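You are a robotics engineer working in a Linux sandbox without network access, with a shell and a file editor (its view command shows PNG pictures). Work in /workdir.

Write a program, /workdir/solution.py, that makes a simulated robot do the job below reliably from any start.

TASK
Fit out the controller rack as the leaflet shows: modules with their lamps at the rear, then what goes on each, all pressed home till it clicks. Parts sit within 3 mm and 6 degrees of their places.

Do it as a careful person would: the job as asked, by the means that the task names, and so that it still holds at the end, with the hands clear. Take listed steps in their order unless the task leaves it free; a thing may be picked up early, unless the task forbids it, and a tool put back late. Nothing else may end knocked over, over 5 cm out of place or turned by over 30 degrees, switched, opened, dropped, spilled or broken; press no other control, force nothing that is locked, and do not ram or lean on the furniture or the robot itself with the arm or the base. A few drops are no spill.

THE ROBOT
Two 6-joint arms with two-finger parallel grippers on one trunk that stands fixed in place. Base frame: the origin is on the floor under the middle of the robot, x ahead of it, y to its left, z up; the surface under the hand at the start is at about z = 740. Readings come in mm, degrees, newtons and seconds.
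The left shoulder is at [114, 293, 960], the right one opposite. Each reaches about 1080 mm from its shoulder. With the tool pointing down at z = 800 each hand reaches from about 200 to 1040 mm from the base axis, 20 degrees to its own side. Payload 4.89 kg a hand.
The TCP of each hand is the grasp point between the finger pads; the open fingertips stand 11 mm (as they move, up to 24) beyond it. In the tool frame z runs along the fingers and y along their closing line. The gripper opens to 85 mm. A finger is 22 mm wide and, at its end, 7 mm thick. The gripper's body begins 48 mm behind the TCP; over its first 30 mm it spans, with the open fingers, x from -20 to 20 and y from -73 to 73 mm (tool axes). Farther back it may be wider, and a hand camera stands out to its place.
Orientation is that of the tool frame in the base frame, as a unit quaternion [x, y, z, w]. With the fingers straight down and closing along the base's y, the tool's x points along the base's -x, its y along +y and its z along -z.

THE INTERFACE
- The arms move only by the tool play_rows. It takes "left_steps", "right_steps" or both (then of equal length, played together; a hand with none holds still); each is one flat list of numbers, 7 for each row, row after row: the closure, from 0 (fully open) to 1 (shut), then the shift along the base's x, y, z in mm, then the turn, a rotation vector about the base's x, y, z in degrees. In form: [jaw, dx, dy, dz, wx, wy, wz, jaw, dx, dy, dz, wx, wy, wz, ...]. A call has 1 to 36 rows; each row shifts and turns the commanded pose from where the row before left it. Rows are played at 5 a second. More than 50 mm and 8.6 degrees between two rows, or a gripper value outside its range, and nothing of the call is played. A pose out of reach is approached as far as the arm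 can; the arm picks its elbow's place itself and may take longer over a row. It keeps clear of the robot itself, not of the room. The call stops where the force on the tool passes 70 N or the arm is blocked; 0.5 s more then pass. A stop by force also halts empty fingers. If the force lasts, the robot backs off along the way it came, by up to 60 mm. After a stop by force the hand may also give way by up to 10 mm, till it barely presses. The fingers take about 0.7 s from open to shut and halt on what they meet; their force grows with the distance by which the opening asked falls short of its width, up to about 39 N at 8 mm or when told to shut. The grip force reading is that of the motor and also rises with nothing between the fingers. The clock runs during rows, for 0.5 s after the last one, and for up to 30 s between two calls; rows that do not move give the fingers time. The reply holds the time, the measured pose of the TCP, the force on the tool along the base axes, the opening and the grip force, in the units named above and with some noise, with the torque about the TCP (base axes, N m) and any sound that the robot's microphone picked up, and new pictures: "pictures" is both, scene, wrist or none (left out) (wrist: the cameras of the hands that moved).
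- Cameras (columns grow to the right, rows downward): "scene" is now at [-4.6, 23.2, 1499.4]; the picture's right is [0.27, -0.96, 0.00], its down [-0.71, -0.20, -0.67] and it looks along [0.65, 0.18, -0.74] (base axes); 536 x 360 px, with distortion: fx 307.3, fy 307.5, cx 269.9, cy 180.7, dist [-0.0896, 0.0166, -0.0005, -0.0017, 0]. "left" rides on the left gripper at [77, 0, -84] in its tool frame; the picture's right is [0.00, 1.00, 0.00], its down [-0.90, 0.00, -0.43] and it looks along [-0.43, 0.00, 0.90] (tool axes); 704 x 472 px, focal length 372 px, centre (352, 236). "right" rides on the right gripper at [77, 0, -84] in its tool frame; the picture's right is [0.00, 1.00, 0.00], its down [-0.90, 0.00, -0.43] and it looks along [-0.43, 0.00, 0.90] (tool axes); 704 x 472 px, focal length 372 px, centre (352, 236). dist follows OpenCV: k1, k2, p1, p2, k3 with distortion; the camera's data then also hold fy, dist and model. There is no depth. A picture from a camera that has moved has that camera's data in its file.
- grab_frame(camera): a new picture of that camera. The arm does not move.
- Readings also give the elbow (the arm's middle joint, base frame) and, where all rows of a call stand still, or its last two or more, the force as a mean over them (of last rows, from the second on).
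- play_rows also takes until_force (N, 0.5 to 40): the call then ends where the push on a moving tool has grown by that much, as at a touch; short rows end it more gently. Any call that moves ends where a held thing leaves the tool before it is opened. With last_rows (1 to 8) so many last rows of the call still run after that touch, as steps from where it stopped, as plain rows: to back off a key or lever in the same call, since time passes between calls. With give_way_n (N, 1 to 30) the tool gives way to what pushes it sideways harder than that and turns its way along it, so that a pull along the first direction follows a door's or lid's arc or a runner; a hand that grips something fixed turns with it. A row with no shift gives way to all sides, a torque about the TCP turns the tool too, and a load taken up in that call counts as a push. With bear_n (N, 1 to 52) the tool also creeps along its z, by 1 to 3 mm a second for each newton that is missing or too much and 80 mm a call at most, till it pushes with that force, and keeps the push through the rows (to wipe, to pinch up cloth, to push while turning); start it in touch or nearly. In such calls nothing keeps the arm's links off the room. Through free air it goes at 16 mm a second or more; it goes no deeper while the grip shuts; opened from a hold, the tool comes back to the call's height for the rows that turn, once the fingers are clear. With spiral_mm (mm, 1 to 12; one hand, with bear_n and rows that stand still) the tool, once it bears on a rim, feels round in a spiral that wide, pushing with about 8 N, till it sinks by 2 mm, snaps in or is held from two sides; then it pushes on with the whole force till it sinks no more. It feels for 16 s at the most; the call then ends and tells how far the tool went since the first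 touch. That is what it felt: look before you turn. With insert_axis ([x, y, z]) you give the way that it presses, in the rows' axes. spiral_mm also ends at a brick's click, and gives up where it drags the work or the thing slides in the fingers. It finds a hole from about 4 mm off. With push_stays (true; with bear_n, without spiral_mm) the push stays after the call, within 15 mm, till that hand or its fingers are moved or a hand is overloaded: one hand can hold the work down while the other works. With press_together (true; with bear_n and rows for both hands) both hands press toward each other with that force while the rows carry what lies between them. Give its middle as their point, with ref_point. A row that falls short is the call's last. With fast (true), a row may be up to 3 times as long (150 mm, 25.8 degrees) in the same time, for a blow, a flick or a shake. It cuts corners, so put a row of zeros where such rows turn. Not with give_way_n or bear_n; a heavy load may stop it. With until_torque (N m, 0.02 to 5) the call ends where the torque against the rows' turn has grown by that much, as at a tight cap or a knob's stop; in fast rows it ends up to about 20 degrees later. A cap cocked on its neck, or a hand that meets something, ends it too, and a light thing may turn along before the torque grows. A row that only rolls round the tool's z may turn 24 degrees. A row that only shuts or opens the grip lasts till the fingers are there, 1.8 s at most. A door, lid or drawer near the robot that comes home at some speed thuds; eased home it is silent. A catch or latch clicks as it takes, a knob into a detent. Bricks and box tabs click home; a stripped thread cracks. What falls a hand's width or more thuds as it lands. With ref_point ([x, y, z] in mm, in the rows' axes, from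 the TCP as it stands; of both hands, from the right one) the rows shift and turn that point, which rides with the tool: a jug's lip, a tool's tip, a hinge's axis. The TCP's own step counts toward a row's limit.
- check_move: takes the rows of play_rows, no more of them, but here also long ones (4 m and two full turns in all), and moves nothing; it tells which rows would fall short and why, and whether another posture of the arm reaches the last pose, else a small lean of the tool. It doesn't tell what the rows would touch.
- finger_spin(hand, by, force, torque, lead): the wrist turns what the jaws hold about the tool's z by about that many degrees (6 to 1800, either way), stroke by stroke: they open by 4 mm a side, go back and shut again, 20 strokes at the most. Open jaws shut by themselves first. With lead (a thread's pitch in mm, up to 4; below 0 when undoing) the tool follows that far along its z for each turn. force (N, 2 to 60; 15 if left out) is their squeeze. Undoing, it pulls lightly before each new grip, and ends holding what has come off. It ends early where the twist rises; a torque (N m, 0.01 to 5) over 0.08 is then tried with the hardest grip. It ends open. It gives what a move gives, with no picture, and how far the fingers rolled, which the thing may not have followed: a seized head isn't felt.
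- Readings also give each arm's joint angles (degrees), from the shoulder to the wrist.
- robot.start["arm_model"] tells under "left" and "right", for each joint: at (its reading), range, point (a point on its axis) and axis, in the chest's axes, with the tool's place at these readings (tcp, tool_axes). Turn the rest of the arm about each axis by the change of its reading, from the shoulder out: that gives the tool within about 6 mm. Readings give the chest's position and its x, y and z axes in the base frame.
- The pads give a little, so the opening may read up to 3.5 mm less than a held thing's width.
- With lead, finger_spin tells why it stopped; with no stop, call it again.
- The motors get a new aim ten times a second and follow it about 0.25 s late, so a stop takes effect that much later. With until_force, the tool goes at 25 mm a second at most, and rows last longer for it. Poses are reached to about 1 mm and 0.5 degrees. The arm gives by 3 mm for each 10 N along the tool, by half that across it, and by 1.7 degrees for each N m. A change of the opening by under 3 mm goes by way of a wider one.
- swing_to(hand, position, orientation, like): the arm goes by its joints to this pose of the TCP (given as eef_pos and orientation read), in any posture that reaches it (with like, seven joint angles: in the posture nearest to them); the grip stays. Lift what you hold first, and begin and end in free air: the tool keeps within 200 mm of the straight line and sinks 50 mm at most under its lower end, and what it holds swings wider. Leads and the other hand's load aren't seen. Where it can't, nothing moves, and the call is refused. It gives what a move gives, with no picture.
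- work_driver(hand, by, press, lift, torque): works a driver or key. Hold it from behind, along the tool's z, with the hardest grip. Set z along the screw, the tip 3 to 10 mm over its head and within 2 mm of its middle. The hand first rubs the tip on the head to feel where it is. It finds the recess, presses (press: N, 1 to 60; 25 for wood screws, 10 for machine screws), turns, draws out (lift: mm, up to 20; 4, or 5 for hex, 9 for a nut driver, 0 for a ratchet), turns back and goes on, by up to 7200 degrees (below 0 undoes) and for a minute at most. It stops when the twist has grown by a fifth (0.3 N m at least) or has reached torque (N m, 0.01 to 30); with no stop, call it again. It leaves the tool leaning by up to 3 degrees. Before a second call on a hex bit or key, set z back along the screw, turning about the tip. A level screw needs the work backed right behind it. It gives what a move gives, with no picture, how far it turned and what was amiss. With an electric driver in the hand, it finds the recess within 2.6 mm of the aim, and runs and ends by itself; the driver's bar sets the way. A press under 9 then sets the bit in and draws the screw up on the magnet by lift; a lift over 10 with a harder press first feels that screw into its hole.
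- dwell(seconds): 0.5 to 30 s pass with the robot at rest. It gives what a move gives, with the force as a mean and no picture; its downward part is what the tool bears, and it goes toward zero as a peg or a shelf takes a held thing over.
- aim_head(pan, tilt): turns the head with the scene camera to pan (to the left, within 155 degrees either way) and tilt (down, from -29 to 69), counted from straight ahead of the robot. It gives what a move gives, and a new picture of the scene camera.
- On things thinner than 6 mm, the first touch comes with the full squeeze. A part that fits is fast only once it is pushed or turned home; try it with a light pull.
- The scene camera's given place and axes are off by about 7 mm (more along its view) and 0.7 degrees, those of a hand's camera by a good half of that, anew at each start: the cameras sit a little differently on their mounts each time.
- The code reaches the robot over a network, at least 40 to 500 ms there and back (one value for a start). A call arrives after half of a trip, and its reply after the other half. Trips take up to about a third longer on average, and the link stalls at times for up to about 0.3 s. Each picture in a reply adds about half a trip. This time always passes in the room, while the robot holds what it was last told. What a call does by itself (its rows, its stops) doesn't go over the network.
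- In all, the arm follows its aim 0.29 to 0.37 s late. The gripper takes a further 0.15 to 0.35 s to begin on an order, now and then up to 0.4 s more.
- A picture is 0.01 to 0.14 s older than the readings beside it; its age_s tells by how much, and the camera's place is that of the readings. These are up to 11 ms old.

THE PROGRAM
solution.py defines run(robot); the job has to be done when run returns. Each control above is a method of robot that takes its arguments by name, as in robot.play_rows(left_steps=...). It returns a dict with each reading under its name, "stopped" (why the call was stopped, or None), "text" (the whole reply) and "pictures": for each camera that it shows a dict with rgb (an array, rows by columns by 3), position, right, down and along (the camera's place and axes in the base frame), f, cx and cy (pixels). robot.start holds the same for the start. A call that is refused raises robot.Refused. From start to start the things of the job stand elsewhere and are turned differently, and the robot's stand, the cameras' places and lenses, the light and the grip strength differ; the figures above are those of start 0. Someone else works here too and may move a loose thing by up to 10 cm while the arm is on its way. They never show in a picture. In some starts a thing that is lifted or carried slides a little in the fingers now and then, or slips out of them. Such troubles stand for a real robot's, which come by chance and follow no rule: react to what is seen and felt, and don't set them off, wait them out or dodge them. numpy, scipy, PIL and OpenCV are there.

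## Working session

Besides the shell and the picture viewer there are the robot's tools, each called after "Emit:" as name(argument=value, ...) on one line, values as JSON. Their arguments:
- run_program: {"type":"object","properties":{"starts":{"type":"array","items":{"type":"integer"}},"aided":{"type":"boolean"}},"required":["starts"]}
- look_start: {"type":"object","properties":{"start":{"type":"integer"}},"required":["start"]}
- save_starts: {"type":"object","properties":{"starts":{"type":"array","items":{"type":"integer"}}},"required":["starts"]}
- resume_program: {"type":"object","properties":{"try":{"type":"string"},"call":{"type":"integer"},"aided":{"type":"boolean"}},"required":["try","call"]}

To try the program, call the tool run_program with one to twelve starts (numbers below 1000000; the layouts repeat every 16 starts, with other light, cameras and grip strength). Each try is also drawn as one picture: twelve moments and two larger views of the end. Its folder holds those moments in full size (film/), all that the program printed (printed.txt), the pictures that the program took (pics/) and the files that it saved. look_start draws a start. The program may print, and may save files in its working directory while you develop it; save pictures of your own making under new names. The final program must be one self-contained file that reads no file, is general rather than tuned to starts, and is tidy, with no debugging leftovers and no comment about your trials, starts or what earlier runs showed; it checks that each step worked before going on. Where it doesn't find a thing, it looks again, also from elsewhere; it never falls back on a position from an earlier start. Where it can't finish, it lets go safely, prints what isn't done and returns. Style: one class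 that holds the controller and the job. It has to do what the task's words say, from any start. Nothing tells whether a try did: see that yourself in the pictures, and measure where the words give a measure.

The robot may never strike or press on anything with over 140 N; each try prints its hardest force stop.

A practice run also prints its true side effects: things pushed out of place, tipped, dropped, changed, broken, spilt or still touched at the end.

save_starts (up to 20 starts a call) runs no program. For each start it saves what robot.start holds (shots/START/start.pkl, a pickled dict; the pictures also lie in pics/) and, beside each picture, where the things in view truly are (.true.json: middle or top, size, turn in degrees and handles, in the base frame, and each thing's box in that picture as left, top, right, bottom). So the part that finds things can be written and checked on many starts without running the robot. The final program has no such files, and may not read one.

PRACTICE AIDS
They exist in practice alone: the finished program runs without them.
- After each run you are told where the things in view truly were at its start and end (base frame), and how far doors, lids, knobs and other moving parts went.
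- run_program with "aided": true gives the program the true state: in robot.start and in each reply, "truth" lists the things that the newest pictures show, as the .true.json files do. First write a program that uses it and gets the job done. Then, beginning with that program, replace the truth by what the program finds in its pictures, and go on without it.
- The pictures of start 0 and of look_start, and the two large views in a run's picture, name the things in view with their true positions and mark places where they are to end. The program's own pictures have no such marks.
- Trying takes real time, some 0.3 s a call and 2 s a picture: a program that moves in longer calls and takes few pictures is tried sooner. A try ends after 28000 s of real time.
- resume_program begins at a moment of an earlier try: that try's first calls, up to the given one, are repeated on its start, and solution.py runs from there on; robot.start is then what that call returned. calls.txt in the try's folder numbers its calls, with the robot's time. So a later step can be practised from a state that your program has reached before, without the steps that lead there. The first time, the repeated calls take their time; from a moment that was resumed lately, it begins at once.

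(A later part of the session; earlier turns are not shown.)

```bash
cd /workdir && cat src/38_class.py src/40_motion.py src/50_find.py
```

```text
class Job:
    """The controller and the job."""

    def __init__(self, robot):
        self.robot, self.reply, self.clicks = robot, robot.start, 0
        self.bases = {hand: np.add(robot.start["chest position"], robot.start["arm_model"][hand]["point"][0])
                      for hand in SIDE}
        self.hand, self.closure = "right", dict.fromkeys(SIDE, 0.0)
        self.hues = hue_table()
        self.gains = dict.fromkeys([*SIDE, "scene"], np.float32(1))
        self.mounts = dict.fromkeys([*SIDE, "scene"], np.zeros(7))
        self.level, self.racks = BENCH_LEVEL, {}
        self.rack = self.heading = self.bench = self.board = self.leaflet = self.bare = self.clutter = None
        self.overview, self.trouble, self.carrying = [], None, None
        self.parts, self.random = parts_of_leaflet(), np.random.default_rng(0)

    # ------------------------------------------------------------------ the arms

    def tool(self, hand):
        return pose(self.reply[f"{hand}_eef_pos"], Rotation.from_quat(self.reply[f"{hand}_orientation"]).as_matrix())

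    def force(self):
        return np.array(self.reply[f"{self.hand}_force"])

    def width(self, hand):
        return float(np.clip(self.reply[f"{hand}_grip_width"], 0, FULL_OPENING))

    def posture(self, hand, tools):
        """Solves the arm for tool poses: whether it reaches them, its azimuth and roll, and balls that cover it."""
        side, base = SIDE[hand], self.bases[hand]
        along = tools[:, :3, 2]
        wrist = tools[:, :3, 3] - WRIST_TO_TCP * along
        radius = np.maximum(length((wrist - base)[:, :2]), WRIST_OFFSET)
        azimuth = np.arctan2(*(wrist - base)[:, 1::-1].T) + side * np.arcsin(WRIST_OFFSET / radius)
        ahead = np.stack([np.cos(azimuth), np.sin(azimuth), 0 * azimuth], 1)
        across = np.cross(Z, ahead)
        link = np.cross(along, across)
        bend, link = length(link), unit(link)
        middle = wrist - WRIST_LINK * link
        end = middle + side * (WRIST_OFFSET - 7) * across
        out, up = ((end - base) * ahead).sum(1), (end - base)[:, 2]
        span = np.hypot(out, up)
        rise = np.arctan2(up, out) + np.arccos(
            np.clip((UPPER_ARM ** 2 + span ** 2 - FOREARM ** 2) / (2 * UPPER_ARM * span), -1, 1))
        elbow = base + UPPER_ARM * (np.cos(rise)[:, None] * ahead + np.sin(rise)[:, None] * Z)
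        nose = -tools[:, :3, 0]
        roll = np.degrees(np.arctan2(-(np.cross(link, nose) * along).sum(1), (link * nose).sum(1)))
        balls = [(wrist + 60 * along, 42), (wrist + 20 * along, 42), (wrist - 20 * along, 43), (wrist - 50 * link, 42),
                 (middle - 12 * link, 43), ((middle + end) / 2, 42), (end + side * 13 * across, 42),
                 (elbow, 62), (elbow - side * 130 * across, 62)]
        balls += [(end + (elbow - end) * share, 45) for share in (0.15, 0.3, 0.5, 0.75)]
        reaches = (radius > 200) & (span > 260) & (span < 803) & (out > 60) & (bend > 0.4) & (np.abs(roll) < 171)
        reaches &= (-side * np.degrees(azimuth) < 50) & (length(middle[:, :2]) > 255) & (length(wrist[:, :2]) > 255)
        return Record(reaches=reaches, azimuth=np.degrees(azimuth), roll=roll, span=span,
                      centres=np.stack([ball[0] for ball in balls], 1), radii=np.array([ball[1] for ball in balls]))

    def arm_gaps(self, hand, tools, boxes):
        """The arm's room from the boxes, beyond a margin; far below zero where it doesn't reach."""
        arm = self.posture(hand, tools)
        gaps = (point_gaps(arm.centres, boxes).min(2) - arm.radii).min(1) - 10
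        return np.where(arm.reaches, gaps, -1000)

    def gaps(self, hand, tools, riders, boxes):
        """The least room that the arm and what rides on the tool have at each of the tool poses."""
        gaps = self.arm_gaps(hand, tools, boxes)
        worth = gaps > -100
        gaps[worth] = np.minimum(gaps[worth], box_gaps(tools[worth], riders, boxes))
        return gaps

    def glide(self, hand, start, end, step=42.0, spin=7.8):
        """Poses from start (left out) to end, turning the way that the wrist's range allows."""
        arm = self.posture(hand, np.array([start, end]))
        (lean0, yaw0), (lean1, yaw1) = lean_and_yaw(start[:3, :3]), lean_and_yaw(end[:3, :3])
        near = arm.azimuth + arm.roll
        yaw0, yaw1 = near + wrapped(np.array([yaw0, yaw1]) - near)
        if length(difference(start, end)[3:]) < 6:
            yaw1 = yaw0 + wrapped(yaw1 - yaw0)
        swing = np.hypot(length(lean1 - lean0), yaw1 - yaw0) + 0.3 * min(length(lean1 - lean0), abs(yaw1 - yaw0))
        count = int(max(length(end[:3, 3] - start[:3, 3]) / step, swing / spin)) + 1
        share = np.arange(1, count + 1) / count
        return pose(start[:3, 3] + np.outer(share, end[:3, 3] - start[:3, 3]),
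                    tool_axes(lean0 + np.outer(share, lean1 - lean0), yaw0 + share * (yaw1 - yaw0)))

    def route(self, hand, start, goal, riders, boxes):
        """The corners of a free way from start to goal, as low as may be; None if there is none."""
        ends = self.gaps(hand, np.array([start, goal]), riders, boxes)
        if ends[1] < -100:
            return None

        def free(corners):
            path = np.concatenate([self.glide(hand, a, b, 14.0, 6.0) for a, b in zip([start] + corners, corners)])
            away = length(path[:, None, :3, 3] - np.array([start[:3, 3], goal[:3, 3]]))
            away += length(path[:, None, :3, :3] - np.array([start[:3, :3], goal[:3, :3]])).sum(-1) * 30
            needed = np.minimum(ends - 1.5 + np.maximum(away - 45, 0) / 4, 9).min(1)
            if np.abs(np.diff(self.posture(hand, np.concatenate([[start], path])).roll)).max() > 90:
                return False
            return (self.gaps(hand, path, riders, boxes) >= needed).all()

        def at_height(tool, height):
            return pose([*tool[:2, 3], max(tool[2, 3], height)], tool[:3, :3])

        if free([goal]):
            return [goal]
        low = min(start[2, 3], goal[2, 3])
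        heights = [low + rise for rise in (25, 50, 80, 110, 150, 200, 270)]
        for height in heights:
            corners = [at_height(start, height), at_height(goal, height), goal]
            if free(corners):
                return corners
        middle = (start[:3, 3] + goal[:3, 3]) / 2
        for height, (back, aside) in product(heights[2:], [(0, 0), (90, 0), (90, 100), (180, 60), (0, 120)]):
            via = np.array([middle[0] - back, middle[1] - aside * np.sign(middle[1] - 50), max(height, self.level + 150)])
            upright = [tool_axes(np.zeros(3), lean_and_yaw(tool[:3, :3])[1]) for tool in (start, goal)]
            for axes in ([start[:3, :3], goal[:3, :3]], upright):
                corners = [at_height(start, height), *pose(via, axes), at_height(goal, height), goal]
                if free(corners):
                    return corners
        return None

    def listen(self):
        """Counts the clicks. After a pop, no part that was pressed home can be trusted to be so."""
        heard = " ".join(line for line in self.reply["text"].splitlines() if line.startswith("heard"))
        self.clicks += "snap" in heard or "click" in heard
        if "pop" in heard:
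            for part in self.parts:
                part.clicked = False

    def play(self, hand, changes, **options):
        """Plays rows of shifts and turns with the fingers as last told; False if the call was stopped."""
        rows = [[self.closure[hand], *change] for change in np.asarray(changes, float).tolist()]
        for first in range(0, len(rows), 36):
            self.reply = self.robot.play_rows(**{f"{hand}_steps": sum(rows[first:first + 36], [])}, **options)
            self.listen()
            if self.reply["stopped"]:
                return False
        return True

    def move(self, hand, corners, step=42.0, **options):
        """Moves straight from corner to corner; False if stopped or left short."""
        at, changes = self.tool(hand), []
        for corner in corners:
            if length(difference(at, corner)) < 0.05:
                continue
            path = np.concatenate([[at], self.glide(hand, at, corner, step)])
            changes += [*difference(path[:-1], path[1:]), np.zeros(6)]
            at = corner
        if changes and not self.play(hand, changes, **options):
            return False
        return length(difference(self.tool(hand), at)) < 8

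    def set_fingers(self, hand, opening):
        self.closure[hand] = float(np.clip(1 - opening / FULL_OPENING, 0, 1))
        return self.play(hand, np.zeros((3, 6)))

    def travel(self, hand, goal, load=(), boxes=None):
        """Takes a free way to the goal, with the load's boxes riding on the tool; False if it didn't get there."""
        riders = gripper_boxes(self.width(hand)) + list(load)
        corners = self.route(hand, self.tool(hand), goal, riders, self.obstacles() if boxes is None else boxes)
        return corners is not None and self.move(hand, corners)

    def parking(self, hand):
        return pose(self.bases[hand] + ([270, -110, 170] if hand == "left" else [330, -30, 140]), DOWN)

    def parked_arm(self, working):
        """Boxes round the other arm, once it is parked."""
        other = "left" if working == "right" else "right"
        tool = self.parking(other)
        arm = self.posture(other, tool[None])
        links = [(pose(centre), np.full(3, radius)) for centre, radius in zip(arm.centres[0], arm.radii)]
        return links + [block((-65, -80, -170), (110, 80, 30), tool)]

    def use(self, hand):
        """Makes room for this hand by parking the other."""
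        other = "left" if hand == "right" else "right"
        if length(self.tool(other)[:3, 3] - self.parking(other)[:3, 3]) > 30:
            self.travel(other, self.parking(other))
        self.hand, self.rack = hand, self.racks.get(hand, self.rack)
        self.level = self.rack[2, 3]

    # ------------------------------------------------------------------ pictures

    def view_of(self, camera, picture, opening=FULL_OPENING):
        """A picture with its colours sorted and its camera's place; a hand's own fingers are marked as blind."""
        rgb, focal = picture["rgb"], picture["f"]
        centre = np.array([picture["cx"], picture["cy"]]) - 0.5
        if np.any(picture.get("dist", 0)):
            lens = np.array([[focal, 0, centre[0]], [0, focal, centre[1]], [0, 0, 1]])
            rgb = cv2.undistort(rgb, lens, np.array(picture["dist"], float))
        soft = cv2.GaussianBlur(rgb.astype(np.float32), (0, 0), 0.7)
        bench = bench_colour(soft)
        if bench is not None:
            self.gains[camera] = BENCH_RGB / bench
        soft *= self.gains[camera]
        shade = np.log(soft.sum(2) + 20)
        axes = Rotation.from_matrix(np.transpose([picture["right"], picture["down"], picture["along"]])).as_matrix()
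        view = Record(camera=camera, rgb=soft, labels=colour_labels(soft, self.hues), opening=opening,
                      given=pose(picture["position"], axes), given_focal=focal, centre=centre,
                      keen=np.dstack([soft.mean(2), 1.5 * (soft[..., ::2] - soft[..., 1:2])]))
        grain = np.abs(shade - cv2.GaussianBlur(shade, (0, 0), 1.0))
        lamp = labelled(view, "lamp") + 0.5 * labelled(view, "green")
        view.cues = {"dark": -2 * shade, "grain": 40 * grain, "print": np.minimum(40 * grain, 0.9),
                     "lamp": 2 * cv2.GaussianBlur(lamp.astype(np.float32), (0, 0), 1.5)}
        return self.mounted(view)

    def mounted(self, view):
        """Puts a view's camera where it is known to sit on its mount."""
        mount = self.mounts[view.camera]
        view.frame, view.focal = view.given @ nudged(np.eye(4), mount[:6]), view.given_focal + mount[6]
        view.tool = view.given @ inverse(pose(CAMERA_PLACE, CAMERA_AXES))
        fingers = placed(finger_boxes(view.opening), view.tool) if view.camera in SIDE else []
        view.blind = covered(view, fingers, 1.5)
        return view

    def calibrate(self, hand, sightings):
        """Finds the rack and the camera's place on the hand together, from views of the contact pads."""
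        start = sightings[-1][1].rack

        def misfits(guess):
            rack = nudged(start, [*guess[:3], 0, 0, guess[3]])
            errors = [guess[4:] / (15, 15, 40, 2, 2, 2, 5)]
            for view, seen in sightings:
                camera = Record(frame=view.given @ nudged(np.eye(4), guess[4:10]), centre=view.centre,
                                focal=view.given_focal + guess[10])
                errors.append((project(camera, apply(rack, seen.pads)) - seen.pixels).ravel())
            return np.concatenate(errors)

        fit = least_squares(misfits, np.zeros(11), loss="soft_l1", f_scale=0.4)
        self.mounts[hand], self.racks[hand] = fit.x[4:], nudged(start, [*fit.x[:3], 0, 0, fit.x[3]])
        self.rack, self.level = self.racks[hand], self.racks[hand][2, 3]
        return np.median(np.abs(fit.fun[7:])) < 0.6

    # ------------------------------------------------------------------ the bench and what stands on it

    def bench_grid(self, step, low=(-330, -520), high=(520, 900)):
        """Points on the bench top's level round the rack, as (ahead, left, 3)."""
        ahead, left = np.meshgrid(*(np.arange(a, b, step) for a, b in zip(low, high)), indexing="ij")
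        return apply(self.rack, np.stack([-left, ahead, 0 * left], -1).reshape(-1, 3)).reshape(*left.shape, 3)

    def fit_fixture(self, views, box, starts, inside, outside):
        """The frame on the bench at which a box covers most of one colour and least of others."""
        sums = [running_sums((labelled(view, inside) - 4.0 * labelled(view, *outside)) * ~view.blind) for view in views]

        def score(frames):
            return sum(outline_sums(view, table, frames @ box[0], box[1], 60)[:, 0] for view, table in zip(views, sums))

        return climb(score, starts[np.argsort(-score(starts))[:6]], (25, 25, 0, 0, 0, 5), 14)[0]

    def map_bench(self, views):
        """Measures how far the bench top goes, and where the board and the leaflet stand."""
        grid = self.bench_grid(5)
        tops = sum(sample(labelled(view, "bench", "board") & ~view.blind, project(view, grid)) * view.focal ** 4
                   for view in views)
        sights = sum(sample(~view.blind, project(view, grid)) * view.focal ** 4 for view in views)
        top = cv2.morphologyEx((tops > 0.4 * sights).astype(np.uint8), cv2.MORPH_OPEN, np.ones((5, 5)))
        inner = apply(inverse(self.rack), grid[top > 0])
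        self.bench = np.percentile(inner[:, :2], 0.02, 0), np.percentile(inner[:, :2], 99.98, 0)
        spots, yaws = self.bench_grid(50)[..., None, :], turn(Z, np.arange(0, 180, 15))
        starts = pose(spots, yaws @ self.rack[:3, :3]).reshape(-1, 4, 4)
        self.board = self.fit_fixture(views, BOARD, starts, "board", ["bench"])
        spots, yaws = self.bench_grid(30, (80, -100), (330, 400))[..., None, :], turn(Z, [-15, 0, 15])
        starts = pose(spots, yaws @ self.rack[:3, :3]).reshape(-1, 4, 4)
        self.leaflet = self.fit_fixture(views, LEAFLET_SHEET, starts, "grey", ["bench", "board"])
        near = [view for view in views if view.camera in SIDE]
        self.leaflet = snapped([LEAFLET_SHEET], self.leaflet, near, [], (10, 10, 0, 0, 0, 3), (10, 6, 3))[0]

    def map_clutter(self, views):
        """Notes where the bench top is seen to be bare, and where something unknown lies on it."""
        grid = self.bench_grid(8).reshape(-1, 3) + 4 * Z
        known = grown(self.screens(), 5)
        bare, sights = np.zeros((2, len(grid)))
        for view in views:
            pixels = project(view, grid)
            seen = sample(~view.blind & ~covered(view, known), pixels) * (length(grid - view.frame[:3, 3]) < 600)
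            bare += seen * sample(labelled(view, "bench"), pixels)
            sights += seen
        self.bare = grid[(sights > 0.9) & (bare > 0.7 * sights)] - 4 * Z
        self.clutter = grid[(sights > 0.9) & (bare < 0.35 * sights) & self.on_bench(grid, 12)] - 4 * Z

    def on_bench(self, points, margin=0.0):
        inner = (points - self.rack[:3, 3]) @ self.rack[:3, :2]
        return ((inner > self.bench[0] + margin) & (inner < self.bench[1] - margin)).all(-1)

    def part_boxes(self, but=None):
        return [box for part in self.parts if part is not but and part.frame is not None
                for box in placed(part.boxes, part.frame)]

    def screens(self, but=None):
        """What may hide a part from the camera."""
        fixtures = placed(RACK[:2], self.rack) + placed(LEAFLET_STAND, self.leaflet)
        return self.part_boxes(but) + fixtures + placed([BOARD], pose(-0.7 * Z) @ self.board)

    # ------------------------------------------------------------------ finding parts

    def weights(self, part, view):
        """+1 where a picture has the part's colour and nothing else accounts for it, -1 on bare bench or board."""
        others = [other for other in self.parts if other is not part and other.frame is not None]
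        rivals = [other for other in others if part.hue in ("grey", other.hue) or part.hue == "green" and not other.seated]
        known = [box for other in rivals for box in placed(other.boxes, other.frame)] + placed(LEAFLET_STAND, self.leaflet)
        known += placed({"grey": RACK, "yellow": RACK[-1:]}.get(part.hue, []), self.rack)
        hued = labelled(view, part.hue, "lamp") if part.hue in ("grey", "green") else labelled(view, part.hue)
        own, bare = hued & ~covered(view, known, 1.5), labelled(view, "bench", "board")
        if part.hue == "grey":
            rows, columns = np.nonzero(own)
            own[rows, columns] = self.on_bench(on_level(view, np.column_stack([columns, rows]), self.level), 8)
        foreign = 0 if part.is_module else 0.4 * (~hued & ~covered(view, self.screens(part)))
        return (own - np.maximum(bare, foreign)).astype(np.float32) * ~view.blind

    def fill(self, part, frame, views):
        """How well the outline at this frame is filled with the part's colour (-1 to 1), and the share of it that tells."""
        colour = seen = area = 0
        board = placed([BOARD], self.board)
        for view in views:
            outline = covered(view, [(frame, part.half - 1)])
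            if hidden(view.frame[:3, 3], apply(frame, CORNERS * (part.half - 2)), board).any():
                outline &= ~covered(view, board, 1)
            weights = self.weights(part, view)[outline]
            corners = np.clip(project(view, apply(frame, CORNERS * (part.half - 1))), -2e4, 2e4).astype(np.float32)
            colour, seen = colour + weights.sum(), seen + np.abs(weights).sum()
            area += cv2.contourArea(cv2.convexHull(corners))
        return colour / (seen + 1), seen / (area + 1)

    def in_sight(self, point, views, most=6):
        """The nearest views that have the point in their picture."""
        showing = [view for view in views if length(view.frame[:3, 3] - point) < 560
                   and (np.abs(project(view, point) - view.centre) < view.centre).all()]
        return sorted(showing, key=lambda view: length(view.frame[:3, 3] - point))[:most]

    def likely_places(self, part, views):
        """The places where the views agree best on the part's colour."""
        grid = self.bench_grid(7)[..., None, :] + np.outer(np.arange(6, 120, 11), Z)
        votes, voices = np.zeros((2,) + grid.shape[:3], np.float32)
        for view in views:
            if not hasattr(view, "cells"):
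                view.cells = project(view, grid).astype(np.float32)
            vote = sample(self.weights(part, view), view.cells)
            votes += vote
            voices += np.abs(vote)
        size = 0.075 * np.cbrt(part.half.prod())
        agreement = ndimage.gaussian_filter(np.maximum(votes / (voices + 1), -0.2), (size, size, size / 2), mode="nearest")
        agreement *= self.on_bench(grid) * np.linspace(1, 0.8, grid.shape[2])
        places = []
        while agreement.max() > 0.2 and len(places) < 5:
            places.append(grid[np.unravel_index(agreement.argmax(), agreement.shape)])
            agreement[length((grid - places[-1]) * (1, 1, 0.5)) < length(part.half) + 8] = 0
        return places

    def rested(self, part, frame, views, give):
        """Fits a part that lies flat on the bench or the board within about give mm; None if it doesn't lie so."""
        upward = np.abs(frame[2, :3]) > np.cos(np.radians(4))
        up = frame[:3, :3] @ (upward * np.sign(frame[2, :3]))
        for height in self.level + part.half @ upward + np.array([0, BOARD_HEIGHT]):
            if upward.any() and abs(height - frame[2, 3]) < 2.5:
                flat = nudged(frame, [0, 0, height - frame[2, 3], *unit(np.cross(up, Z)) * angle_to(up, Z)])
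                freedom = np.concatenate([~upward, upward]) * give
                return snapped(part.boxes, flat, views, self.screens(part), freedom)
        return None

    def fit_part(self, part, views, place, known=None):
        """The part's frame near a place, the quality of the fit, and how clearly its marks show."""
        views = self.in_sight(place, views)
        if not views:
            return Record(frame=None, quality=0, evidence=0)
        sums, screens = [running_sums(self.weights(part, view)) for view in views], self.screens(part)
        floor, size = (part.half, self.level - 0.5), length(part.half)

        def score(frames):
            return sum(outline_sums(view, table, frames, part.half)[:, 0] for view, table in zip(views, sums))

        def refined(frame):
            variants = snapped(part.boxes[:1], frame, views, screens)[0] @ part.alike
            odds = mark_evidence(part, variants, views, screens) + 0.05 * variants[:, 2, 2]
            likely = variants[odds >= odds.max() - 0.3] if part.is_module else variants[[odds.argmax()]]
            fit = max((snapped(part.boxes, variant, views, screens) for variant in likely), key=lambda fit: fit[1])
            frame, support = self.rested(part, fit[0], views, 3) or fit
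            fill, seen = self.fill(part, frame, views)
            quality = min(support, fill + 0.25 if seen > 0.1 else 1) * (sunk(frame, *floor) < 4)
            return Record(frame=frame, quality=quality, evidence=mark_evidence(part, frame[None], views, screens)[0])

        best = Record(frame=None, quality=0, evidence=0) if known is None else refined(known)
        if best.quality < 0.8:
            resting = turn(Z, np.arange(0, 180, 15))[:, None] @ [np.eye(3), turn(X, 90), turn(Y, 90)]
            axes = np.concatenate([resting.reshape(-1, 3, 3), Rotation.random(40, random_state=0).as_matrix()])
            starts = pose(place + np.concatenate([[0 * Z], 0.2 * size * CORNERS])[:, None], axes).reshape(-1, 4, 4)
            starts[:, 2, 3] += np.maximum(sunk(starts, *floor), 0)
            starts = climb(score, starts[np.argsort(-score(starts))[:40]], [0.2 * size] * 3 + [14] * 3, 5, 12, floor)
            found = climb(score, starts[:8], [0.1 * size] * 3 + [8] * 3, 9, 24, floor)[0]
            best = max(best, refined(found), key=lambda fit: fit.quality)
        return best

    def adopt(self, part, fit):
        """Takes over a fit if it is good enough; otherwise the part's place is unknown."""
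        part.frame, part.oriented = fit.frame if fit.quality > 0.55 else None, fit.evidence > 0.3
        return part.frame is not None

    def detect(self, views):
        """Looks in the views for the parts whose places aren't known: big before small, clear before doubtful."""
        for least in (0.8, 0):
            for part in sorted(self.missing(), key=lambda part: -part.half.prod()):
                best = Record(frame=None, quality=0, evidence=0)
                for place in self.likely_places(part, views):
                    best = max(best, self.fit_part(part, views, place), key=lambda fit: fit.quality)
                    if best.quality > 0.8:
                        break
                if best.quality >= least:
                    self.adopt(part, best)

    def missing(self):
        return [part for part in self.parts if part.frame is None and not part.held]

    def loose(self):
        return [part for part in self.parts if part.frame is not None and not part.seated]

    def review(self, views):
        """Forgets the loose parts that the views show to be gone from their places; False if there were any."""
        gone = []
        for part in self.loose():
            fill, seen = self.fill(part, part.frame, self.in_sight(part.frame[:3, 3], views))
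            if seen > 0.3 and fill < 0.25:
                gone.append(part)
        for part in gone:
            self.lose(part)
        return not gone

    def lose(self, part, near=None):
        self.trouble = part.frame[:3, 3] if near is None else near
        part.frame, part.seated, part.clicked, part.held = None, False, False, False
```

```bash
cd /workdir && cat src/60_look.py src/70_plan.py
```

```text
    # ------------------------------------------------------------------ looking

    def obstacles(self, but=None):
        """The bench, the wall at its left end, the fixtures, the parts, and a layer where a missing part may stand."""
        (left, near), (right, far) = self.bench
        wall = block((left - 200, -1200, -700), (left + (20 if self.clutter is None else 0), far, 1200))
        boxes = placed([block((left, near, -80), (right, far, 0)), wall] + RACK, self.rack)
        boxes += placed(LEAFLET_STAND, self.leaflet) + placed([BOARD], self.board)
        if any(part is not but and not part.given_up for part in self.missing()):
            boxes.append(self.low_air())
        return boxes + self.part_boxes(but)

    def low_air(self):
        return block((*self.bench[0], 0), (*self.bench[1], PART_HEIGHT), self.rack)

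    def picture(self):
        picture = self.robot.grab_frame(camera=self.hand)["pictures"][self.hand]
        return self.view_of(self.hand, picture, self.width(self.hand))

    def rise(self):
        """Goes straight up till the fingers are above everything that may stand on the bench."""
        tool = self.tool(self.hand)
        lowest = min(apply(tool @ frame, CORNERS * half)[:, 2].min() for frame, half in gripper_boxes(self.width(self.hand)))
        if lowest < self.level + PART_HEIGHT + 12:
            self.move(self.hand, [pose((self.level + PART_HEIGHT + 15 - lowest) * Z) @ tool])

    def look_at(self, point, distance, heading, slant, hands=SIDE, part=None):
        """A view of a point, as near as may be to the heading and the slant from straight down; None if there is none."""
        headings, slants, extras = np.array(list(product(range(-180, 180, 15), (0, 13, 26, 38, 50), (0, 40, 100)))).T
        axes = turn(Z, heading + headings) @ turn(Y, CAMERA_SLANT - slants) @ DOWN
        eyes = point - (distance + extras)[:, None] * (axes @ CAMERA_AXES[:, 2])
        tools = pose(eyes - axes @ CAMERA_PLACE, axes)
        costs = np.abs(headings) / 2 + np.abs(slants - slant) + extras / 3
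        if part is not None:
            spots, screens = apply(part.frame, 0.8 * CORNERS * part.half), self.screens(part)
            costs += [150 * hidden(eye, spots, screens).mean() for eye in eyes]
        choices = []
        for hand in hands:
            boxes = self.obstacles() + [self.low_air()] + self.parked_arm(hand)
            room = self.gaps(hand, tools, gripper_boxes(FULL_OPENING), boxes)
            choices += [(cost + 25 * (hand != self.hand) + 25 * (hand == "right"), index, hand)
                        for index, cost in enumerate(costs) if room[index] > 12]
        for _, index, hand in sorted(choices)[:4]:
            self.use(hand)
            self.rise()
            if self.width(hand) < FULL_OPENING - 3:
                self.set_fingers(hand, FULL_OPENING)
            if self.travel(hand, tools[index], boxes=self.obstacles() + [self.low_air()]):
                return self.picture()
        return None

    def views_of(self, wishes, **options):
        views = [self.look_at(*wish, **options) for wish in wishes]
        return [view for view in views if view is not None]

    def on_rack(self, ahead, left, up=0):
        return apply(self.rack, [[-left, ahead, up]])[0]

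    def find_rack(self):
        """Looks over the bench from high up till the rack shows, and maps what stands round it."""
        views = [self.view_of(camera, picture) for camera, picture in self.robot.start["pictures"].items()]
        self.move("left", [self.parking("left")])
        for ahead, left in product((540, 400, 680), (-100, -380, 0)):
            self.move("right", [pose([ahead, left, self.level + 320], DOWN)])
            view = self.picture()
            seen = rack_in(view, self.level)
            if seen is not None:
                self.rack, self.heading = seen.rack, np.degrees(np.arctan2(seen.rack[1, 1], seen.rack[0, 1]))
                self.overview = [view, self.view_of("scene", self.robot.aim_head(pan=20, tilt=45)["pictures"]["scene"])]
                self.overview += [view for view in views if view.camera == "scene"]
                self.map_bench(self.overview)
                return True
        return False

    def calibrate_hand(self, hand):
        """Views the contact pads from several sides, till the rack and the hand's camera are both pinned down."""
        views, sightings = [], []
        for turned in (0, 25):
            views += self.views_of([(self.on_rack(10, left, SLOT_FLOOR), distance, self.heading + heading + turned, slant)
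                                    for left, distance, heading, slant in RACK_VIEWS], hands=[hand])
            sightings = [(view, rack_in(view, self.level)) for view in views]
            sightings = [sighting for sighting in sightings if sighting[1] is not None]
            if len(sightings) >= 5 and self.calibrate(hand, sightings):
                break
        self.overview += views
        for view in self.overview:
            self.mounted(view)
        return hand in self.racks

    def survey(self, twist=0):
        """Looks for the missing parts: round the last trouble, then all over the bench, then from other sides."""
        first = self.clutter is None
        rounds = [[(self.on_rack(ahead, left), 330, self.heading + heading + turned + twist, slant + steeper)
                   for ahead, left, heading, slant in spots]
                  for spots, turned, steeper in [(PARTS_SIDE, 0, 0), (PARTS_SIDE, 100, 20), (OTHER_SIDE, 0, 0)]]
        if self.trouble is not None:
            spot = np.array([*self.trouble[:2], self.level + 25])
            rounds.insert(0, [(spot, 300, self.heading + heading + twist, slant)
                              for heading, slant in [(60, 38), (0, 13), (-70, 38)]])
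        views = []
        for wishes in rounds:
            views += self.views_of(wishes)
            if first:
                self.map_bench(views + self.overview)
            self.review(views)
            self.detect(views)
            if all(part.given_up for part in self.missing()):
                break
        for part in self.parts:
            part.given_up = part.frame is None and not part.held
        if first:
            self.map_clutter(views + [view for view in self.overview if view.camera in SIDE])

    def examine(self, part):
        """Views a part closely till it is clear how it lies; False if it or a neighbour isn't where it was."""
        views, place = [], part.frame[:3, 3]
        face = part.frame[:3, :3] @ part.marks[0][1]
        facing = np.degrees(np.arctan2(face[1], face[0])) if abs(face[2]) < 0.7 else self.heading + 20
        facing = self.heading + wrapped(2 * (facing - self.heading)) / 2
        aside = -1 if facing > self.heading else 1
        for heading, slant in [(0, 50), (70 * aside, 26), (180, 50), (-70 * aside, 38), (25, 38), (125 * aside, 50)]:
            views += self.views_of([(place, 200 + part.half[2], facing + heading, slant)], part=part)
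            if len(views) >= 2:
                if not self.review(views):
                    return False
                if not self.adopt(part, self.fit_part(part, views, place, part.frame)):
                    self.lose(part, place)
                    return False
                if part.oriented:
                    break
        return True

    def lamp_offset(self, module, views):
        """How far a seated module's lamps are from their place, in the rack's axes; None if they don't show."""
        spots = [[x, LAMP_Y + y, module.half[2]] for y in (0, -4.5, 4.5) for x in (-5, 0, 5)]

        def score(frames):
            cues = [sample(view.cues["lamp"], project(view, apply(self.rack @ frames, spots))) for view in views]
            return np.min([cue[:, :3].mean(1) - cue[:, 3:].mean(1) for cue in cues], 0) + \
                np.mean([cue[:, :3].min(1) for cue in cues], 0)

        starts = pose(list(product(range(-12, 13), range(-8, 9), range(-1, 10)))) @ module.seat
        best = climb(score, starts[np.argsort(-score(starts))[:4]], (0.6, 0.6, 1, 0, 0, 0), 8)[0]
        return best[:3, 3] - module.seat[:3, 3] if score(best[None])[0] > 0.6 else None

    def top_offset(self, part, views):
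        """How far what is seated on a module is from its place, in the rack's axes; None if it doesn't show."""
        screens = self.screens(part)
        starts = self.rack @ pose(part.module.offset + np.outer((0, 3, 6), Z)) @ part.seat
        frame, support = max((snapped(part.boxes, start, views, screens, (1, 1, 3, 3, 3, 2)) for start in starts),
                             key=lambda fit: fit[1])
        there = support > 0.45 and self.fill(part, frame, views)[0] > 0.25
        return (inverse(self.rack) @ frame - part.seat)[:3, 3] if there else None

    def inspect(self):
        """Measures how the parts in the rack sit; those that show in neither of two pairs of views count as lost."""
        unseen = [part for part in self.parts if part.seated]
        for heading, left in [(0, 70), (40, 50)]:
            views = self.views_of([(self.on_rack(15, side * left, 90), 235, self.heading + heading, 13)
                                   for side in (-1, 1)], hands=[self.hand])
            for part in unseen if len(views) == 2 else []:
                offset = self.lamp_offset(part, views) if part.is_module else self.top_offset(part, views)
                if offset is not None:
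                    part.offset, part.frame = offset, self.rack @ pose(offset) @ part.seat
                    unseen = [other for other in unseen if other is not part]
            if not unseen:
                break
        for part in unseen:
            self.lose(part)

    # ------------------------------------------------------------------ planning

    def seats(self, part, hand):
        """The part's seat as this hand has measured it; the small parts fit either way round."""
        if part.is_module:
            return self.racks[hand] @ part.seat[None]
        return self.racks[hand] @ pose(part.module.offset * (1, 1, 0)) @ part.seat @ pose(axes=turn(Z, [0, 180]))

    def surroundings(self, hand, part, place):
        """The obstacles to working on a part at a place, with the clutter near it."""
        away = length((self.clutter - place)[:, :2])
        cells = self.clutter[(away < 80) & (point_gaps(self.clutter, [(part.frame, part.half)])[:, 0] > 6)]
        clutter = [(pose(cell + 5 * Z), np.array([3.5, 3.5, 6])) for cell in cells]
        return self.obstacles(part) + clutter + self.parked_arm(hand)

    def access(self, hand, part, frames, chosen, boxes, plays=(8, 4.5, 2.5)):
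        """The cost of reaching in with each chosen grasp to the part at each frame, and the best opening for it."""
        tools = (frames[:, None] @ part.grasps.tools[chosen]).reshape(-1, 4, 4)
        widths = np.tile(part.grasps.widths[chosen], len(frames))
        tilts = angle_to(tools[:, :3, 2], -Z)
        costs, openings = np.full(len(tools), np.inf), np.zeros(len(tools))
        for width in np.unique(widths):
            which = np.nonzero((widths == width) & (tilts < 63))[0]
            corners = np.concatenate([apply(frame, CORNERS * half) for frame, half in gripper_boxes(width)])
            which = which[(tools[which, 2, :3] @ corners.T).min(1, initial=0) + tools[which, 2, 3] > self.level + 0.8]
            for back in (0, APPROACH):
                which = which[self.arm_gaps(hand, tools[which] @ pose(-back * Z), boxes) > 0]
            shut = box_gaps(tools[which], gripper_boxes(width), boxes, 6.0, 0.8)
            which, shut = which[shut > 0.8], shut[shut > 0.8]
            for play in plays:
                opening = min(width + 2 * play, FULL_OPENING)
                room = np.minimum(shut, box_gaps(tools[which], swept_boxes(opening), boxes, 6.0, 0.8))
                cost = 2 / np.maximum(room, 0.01) + 4 / play + (tilts[which] / 35) ** 2
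                cost += (tools[which, :3, :3] * part.bias).sum((1, 2))
                better = (room > 0.8) & (cost < costs[which])
                costs[which[better]], openings[which[better]] = cost[better], opening
        return costs.reshape(len(frames), -1), openings.reshape(len(frames), -1)

    def best_move(self, hand, part, chosen, picks, targets):
        """The cheapest grasp and target among those given, as a plan; its cost is infinite if none will do."""
        usable = np.isfinite(picks[0][0])
        chosen, costs, openings = chosen[usable], picks[0][0][usable], picks[1][0][usable]
        if not len(chosen):
            return Record(cost=np.inf)
        boxes = self.surroundings(hand, part, targets[0, :3, 3])
        drops, releases = self.access(hand, part, targets, chosen, boxes, (5, 2.5))
        totals = drops + costs + part.grasps.costs[chosen] + 0.7 * (hand != self.hand)
        target, grasp = np.unravel_index(totals.argmin(), totals.shape)
        return Record(cost=totals.min(), hand=hand, part=part, target=targets[target], grasp=part.grasps.tools[chosen[grasp]],
                      axis=part.grasps.axes[chosen[grasp]], width=part.grasps.widths[chosen[grasp]],
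                      opening=openings[grasp], release=releases[target, grasp], home=False)

    def plan_fitting(self, part, frame):
        """How to take the part from this frame straight to its seat, or None."""
        askew = angle_to(part.grasps.tools[:, :3, 2], -Z)
        chosen, plans = np.nonzero((askew < 31) & (part.grasps.costs < 4.5))[0], []
        for hand in self.racks:
            picks = self.access(hand, part, frame[None], chosen, self.surroundings(hand, part, frame[:3, 3]))
            plans.append(self.best_move(hand, part, chosen, picks, self.seats(part, hand)))
            plans[-1].home = True
        plan = min(plans, key=lambda plan: plan.cost, default=Record(cost=np.inf))
        return plan if np.isfinite(plan.cost) else None

    def free_spots(self, part, count=5):
        """Bare places on the bench with room all round, the roomiest and nearest to the rack's front first."""
        boxes = self.part_boxes(part) + placed(RACK, self.rack) + placed(LEAFLET_STAND, self.leaflet)
        spots = self.bare[self.on_bench(self.bare, 85)]
        room = point_gaps(spots, boxes + placed([BOARD], self.board)).min(1)
        ring = cKDTree(self.bare).query_ball_point(spots, 45, return_length=True)
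        costs = length(spots - self.on_rack(-130, 100) - 150 * part.bias[0]) - 5 * np.minimum(room, 95)
        costs[(room < 45) | (ring < 0.9 * ring.max())] = np.inf
        for _ in range(count):
            if np.isfinite(costs.min()):
                yield spots[costs.argmin()]
                costs[length(spots - spots[costs.argmin()]) < 70] = np.inf

    def plan_setting_down(self, part, frame, stances, leads_on=None, spots=4):
        """How to take the part from this frame to the open bench, to rest in one of the stances; None if no way does.

        leads_on tells whether there is a plan for going on from a frame.
        """
        chosen, picks = np.arange(len(part.grasps.tools)), {}
        for hand in self.racks:
            costs, openings = self.access(hand, part, frame[None], chosen, self.surroundings(hand, part, frame[:3, 3]))
            order = np.argsort(costs[0] + part.grasps.costs)
            few = order[pick_first(np.round(part.grasps.tools[order, :3, :3].reshape(-1, 9), 2) + 0.0, 8)]
            picks[hand] = few, (costs[:, few], openings[:, few])
        for spot in self.free_spots(part, spots):
            plans = []
            for hand, stance, yaws in product(self.racks, stances, np.arange(0, 360, 30).reshape(6, 2)):
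                height = np.abs(stance[2]) @ part.half + SOCKET_DEPTH * (part.is_module and stance[2, 2] < -0.5)
                plans.append(self.best_move(hand, part, *picks[hand], pose(spot + height * Z, turn(Z, yaws) @ stance)))
            for plan in sorted(plans, key=lambda plan: plan.cost)[:8]:
                if np.isfinite(plan.cost) and (leads_on is None or leads_on(plan.target)):
                    return plan
        return None

    def plan_for(self, part):
        """The first of up to three moves that end in the part's seat; failing that, a move into the open."""
        def fitting(frame):
            return self.plan_fitting(part, frame)

        def standing_up(frame, spots=2):
            return self.plan_setting_down(part, frame, STANCES[:1], fitting, spots)

        as_it_is = STANCES[[np.argmax(STANCES[:, 2] @ part.frame[2, :3])]]
        if not part.oriented and (part.is_module or part.tries < 3):
            return self.plan_setting_down(part, part.frame, as_it_is)
        plan = fitting(part.frame)
        if plan is None or plan.cost > 8:
            plan = standing_up(part.frame, 4) or plan
        if plan is None and part.frame[2, 2] < 0.8:
            flat = STANCES[1:5][np.abs(STANCES[1:5, 2]) @ part.half < part.half.min() + 5]
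            plan = self.plan_setting_down(part, part.frame, flat, standing_up, 2)
        return plan

    def plan(self, part):
        """The next move toward seating a part: its own, or that of a neighbour which is in the way; None if stuck."""
        def gap(other, places):
            return box_gaps(places, part.boxes, placed(other.boxes, other.frame), 70.0).min()

        chute = self.rack @ part.seat @ pose(np.outer([0, 30, 60], Z))
        others = [other for other in self.loose() if other is not part]
        in_the_way = [other for other in others if gap(other, chute) < 3]
        if not in_the_way:
            plan = self.plan_for(part)
            if plan is not None:
                return plan
            places = np.array([part.frame, chute[0]])
            in_the_way = sorted([other for other in others if gap(other, places) < 70], key=lambda at: gap(at, places))
            in_the_way.append(part)
        for other, stances in product(in_the_way, (STANCES[:1], STANCES[1:])):
            plan = self.plan_setting_down(other, other.frame, stances)
            if plan is not None:
                return plan
        return None
```

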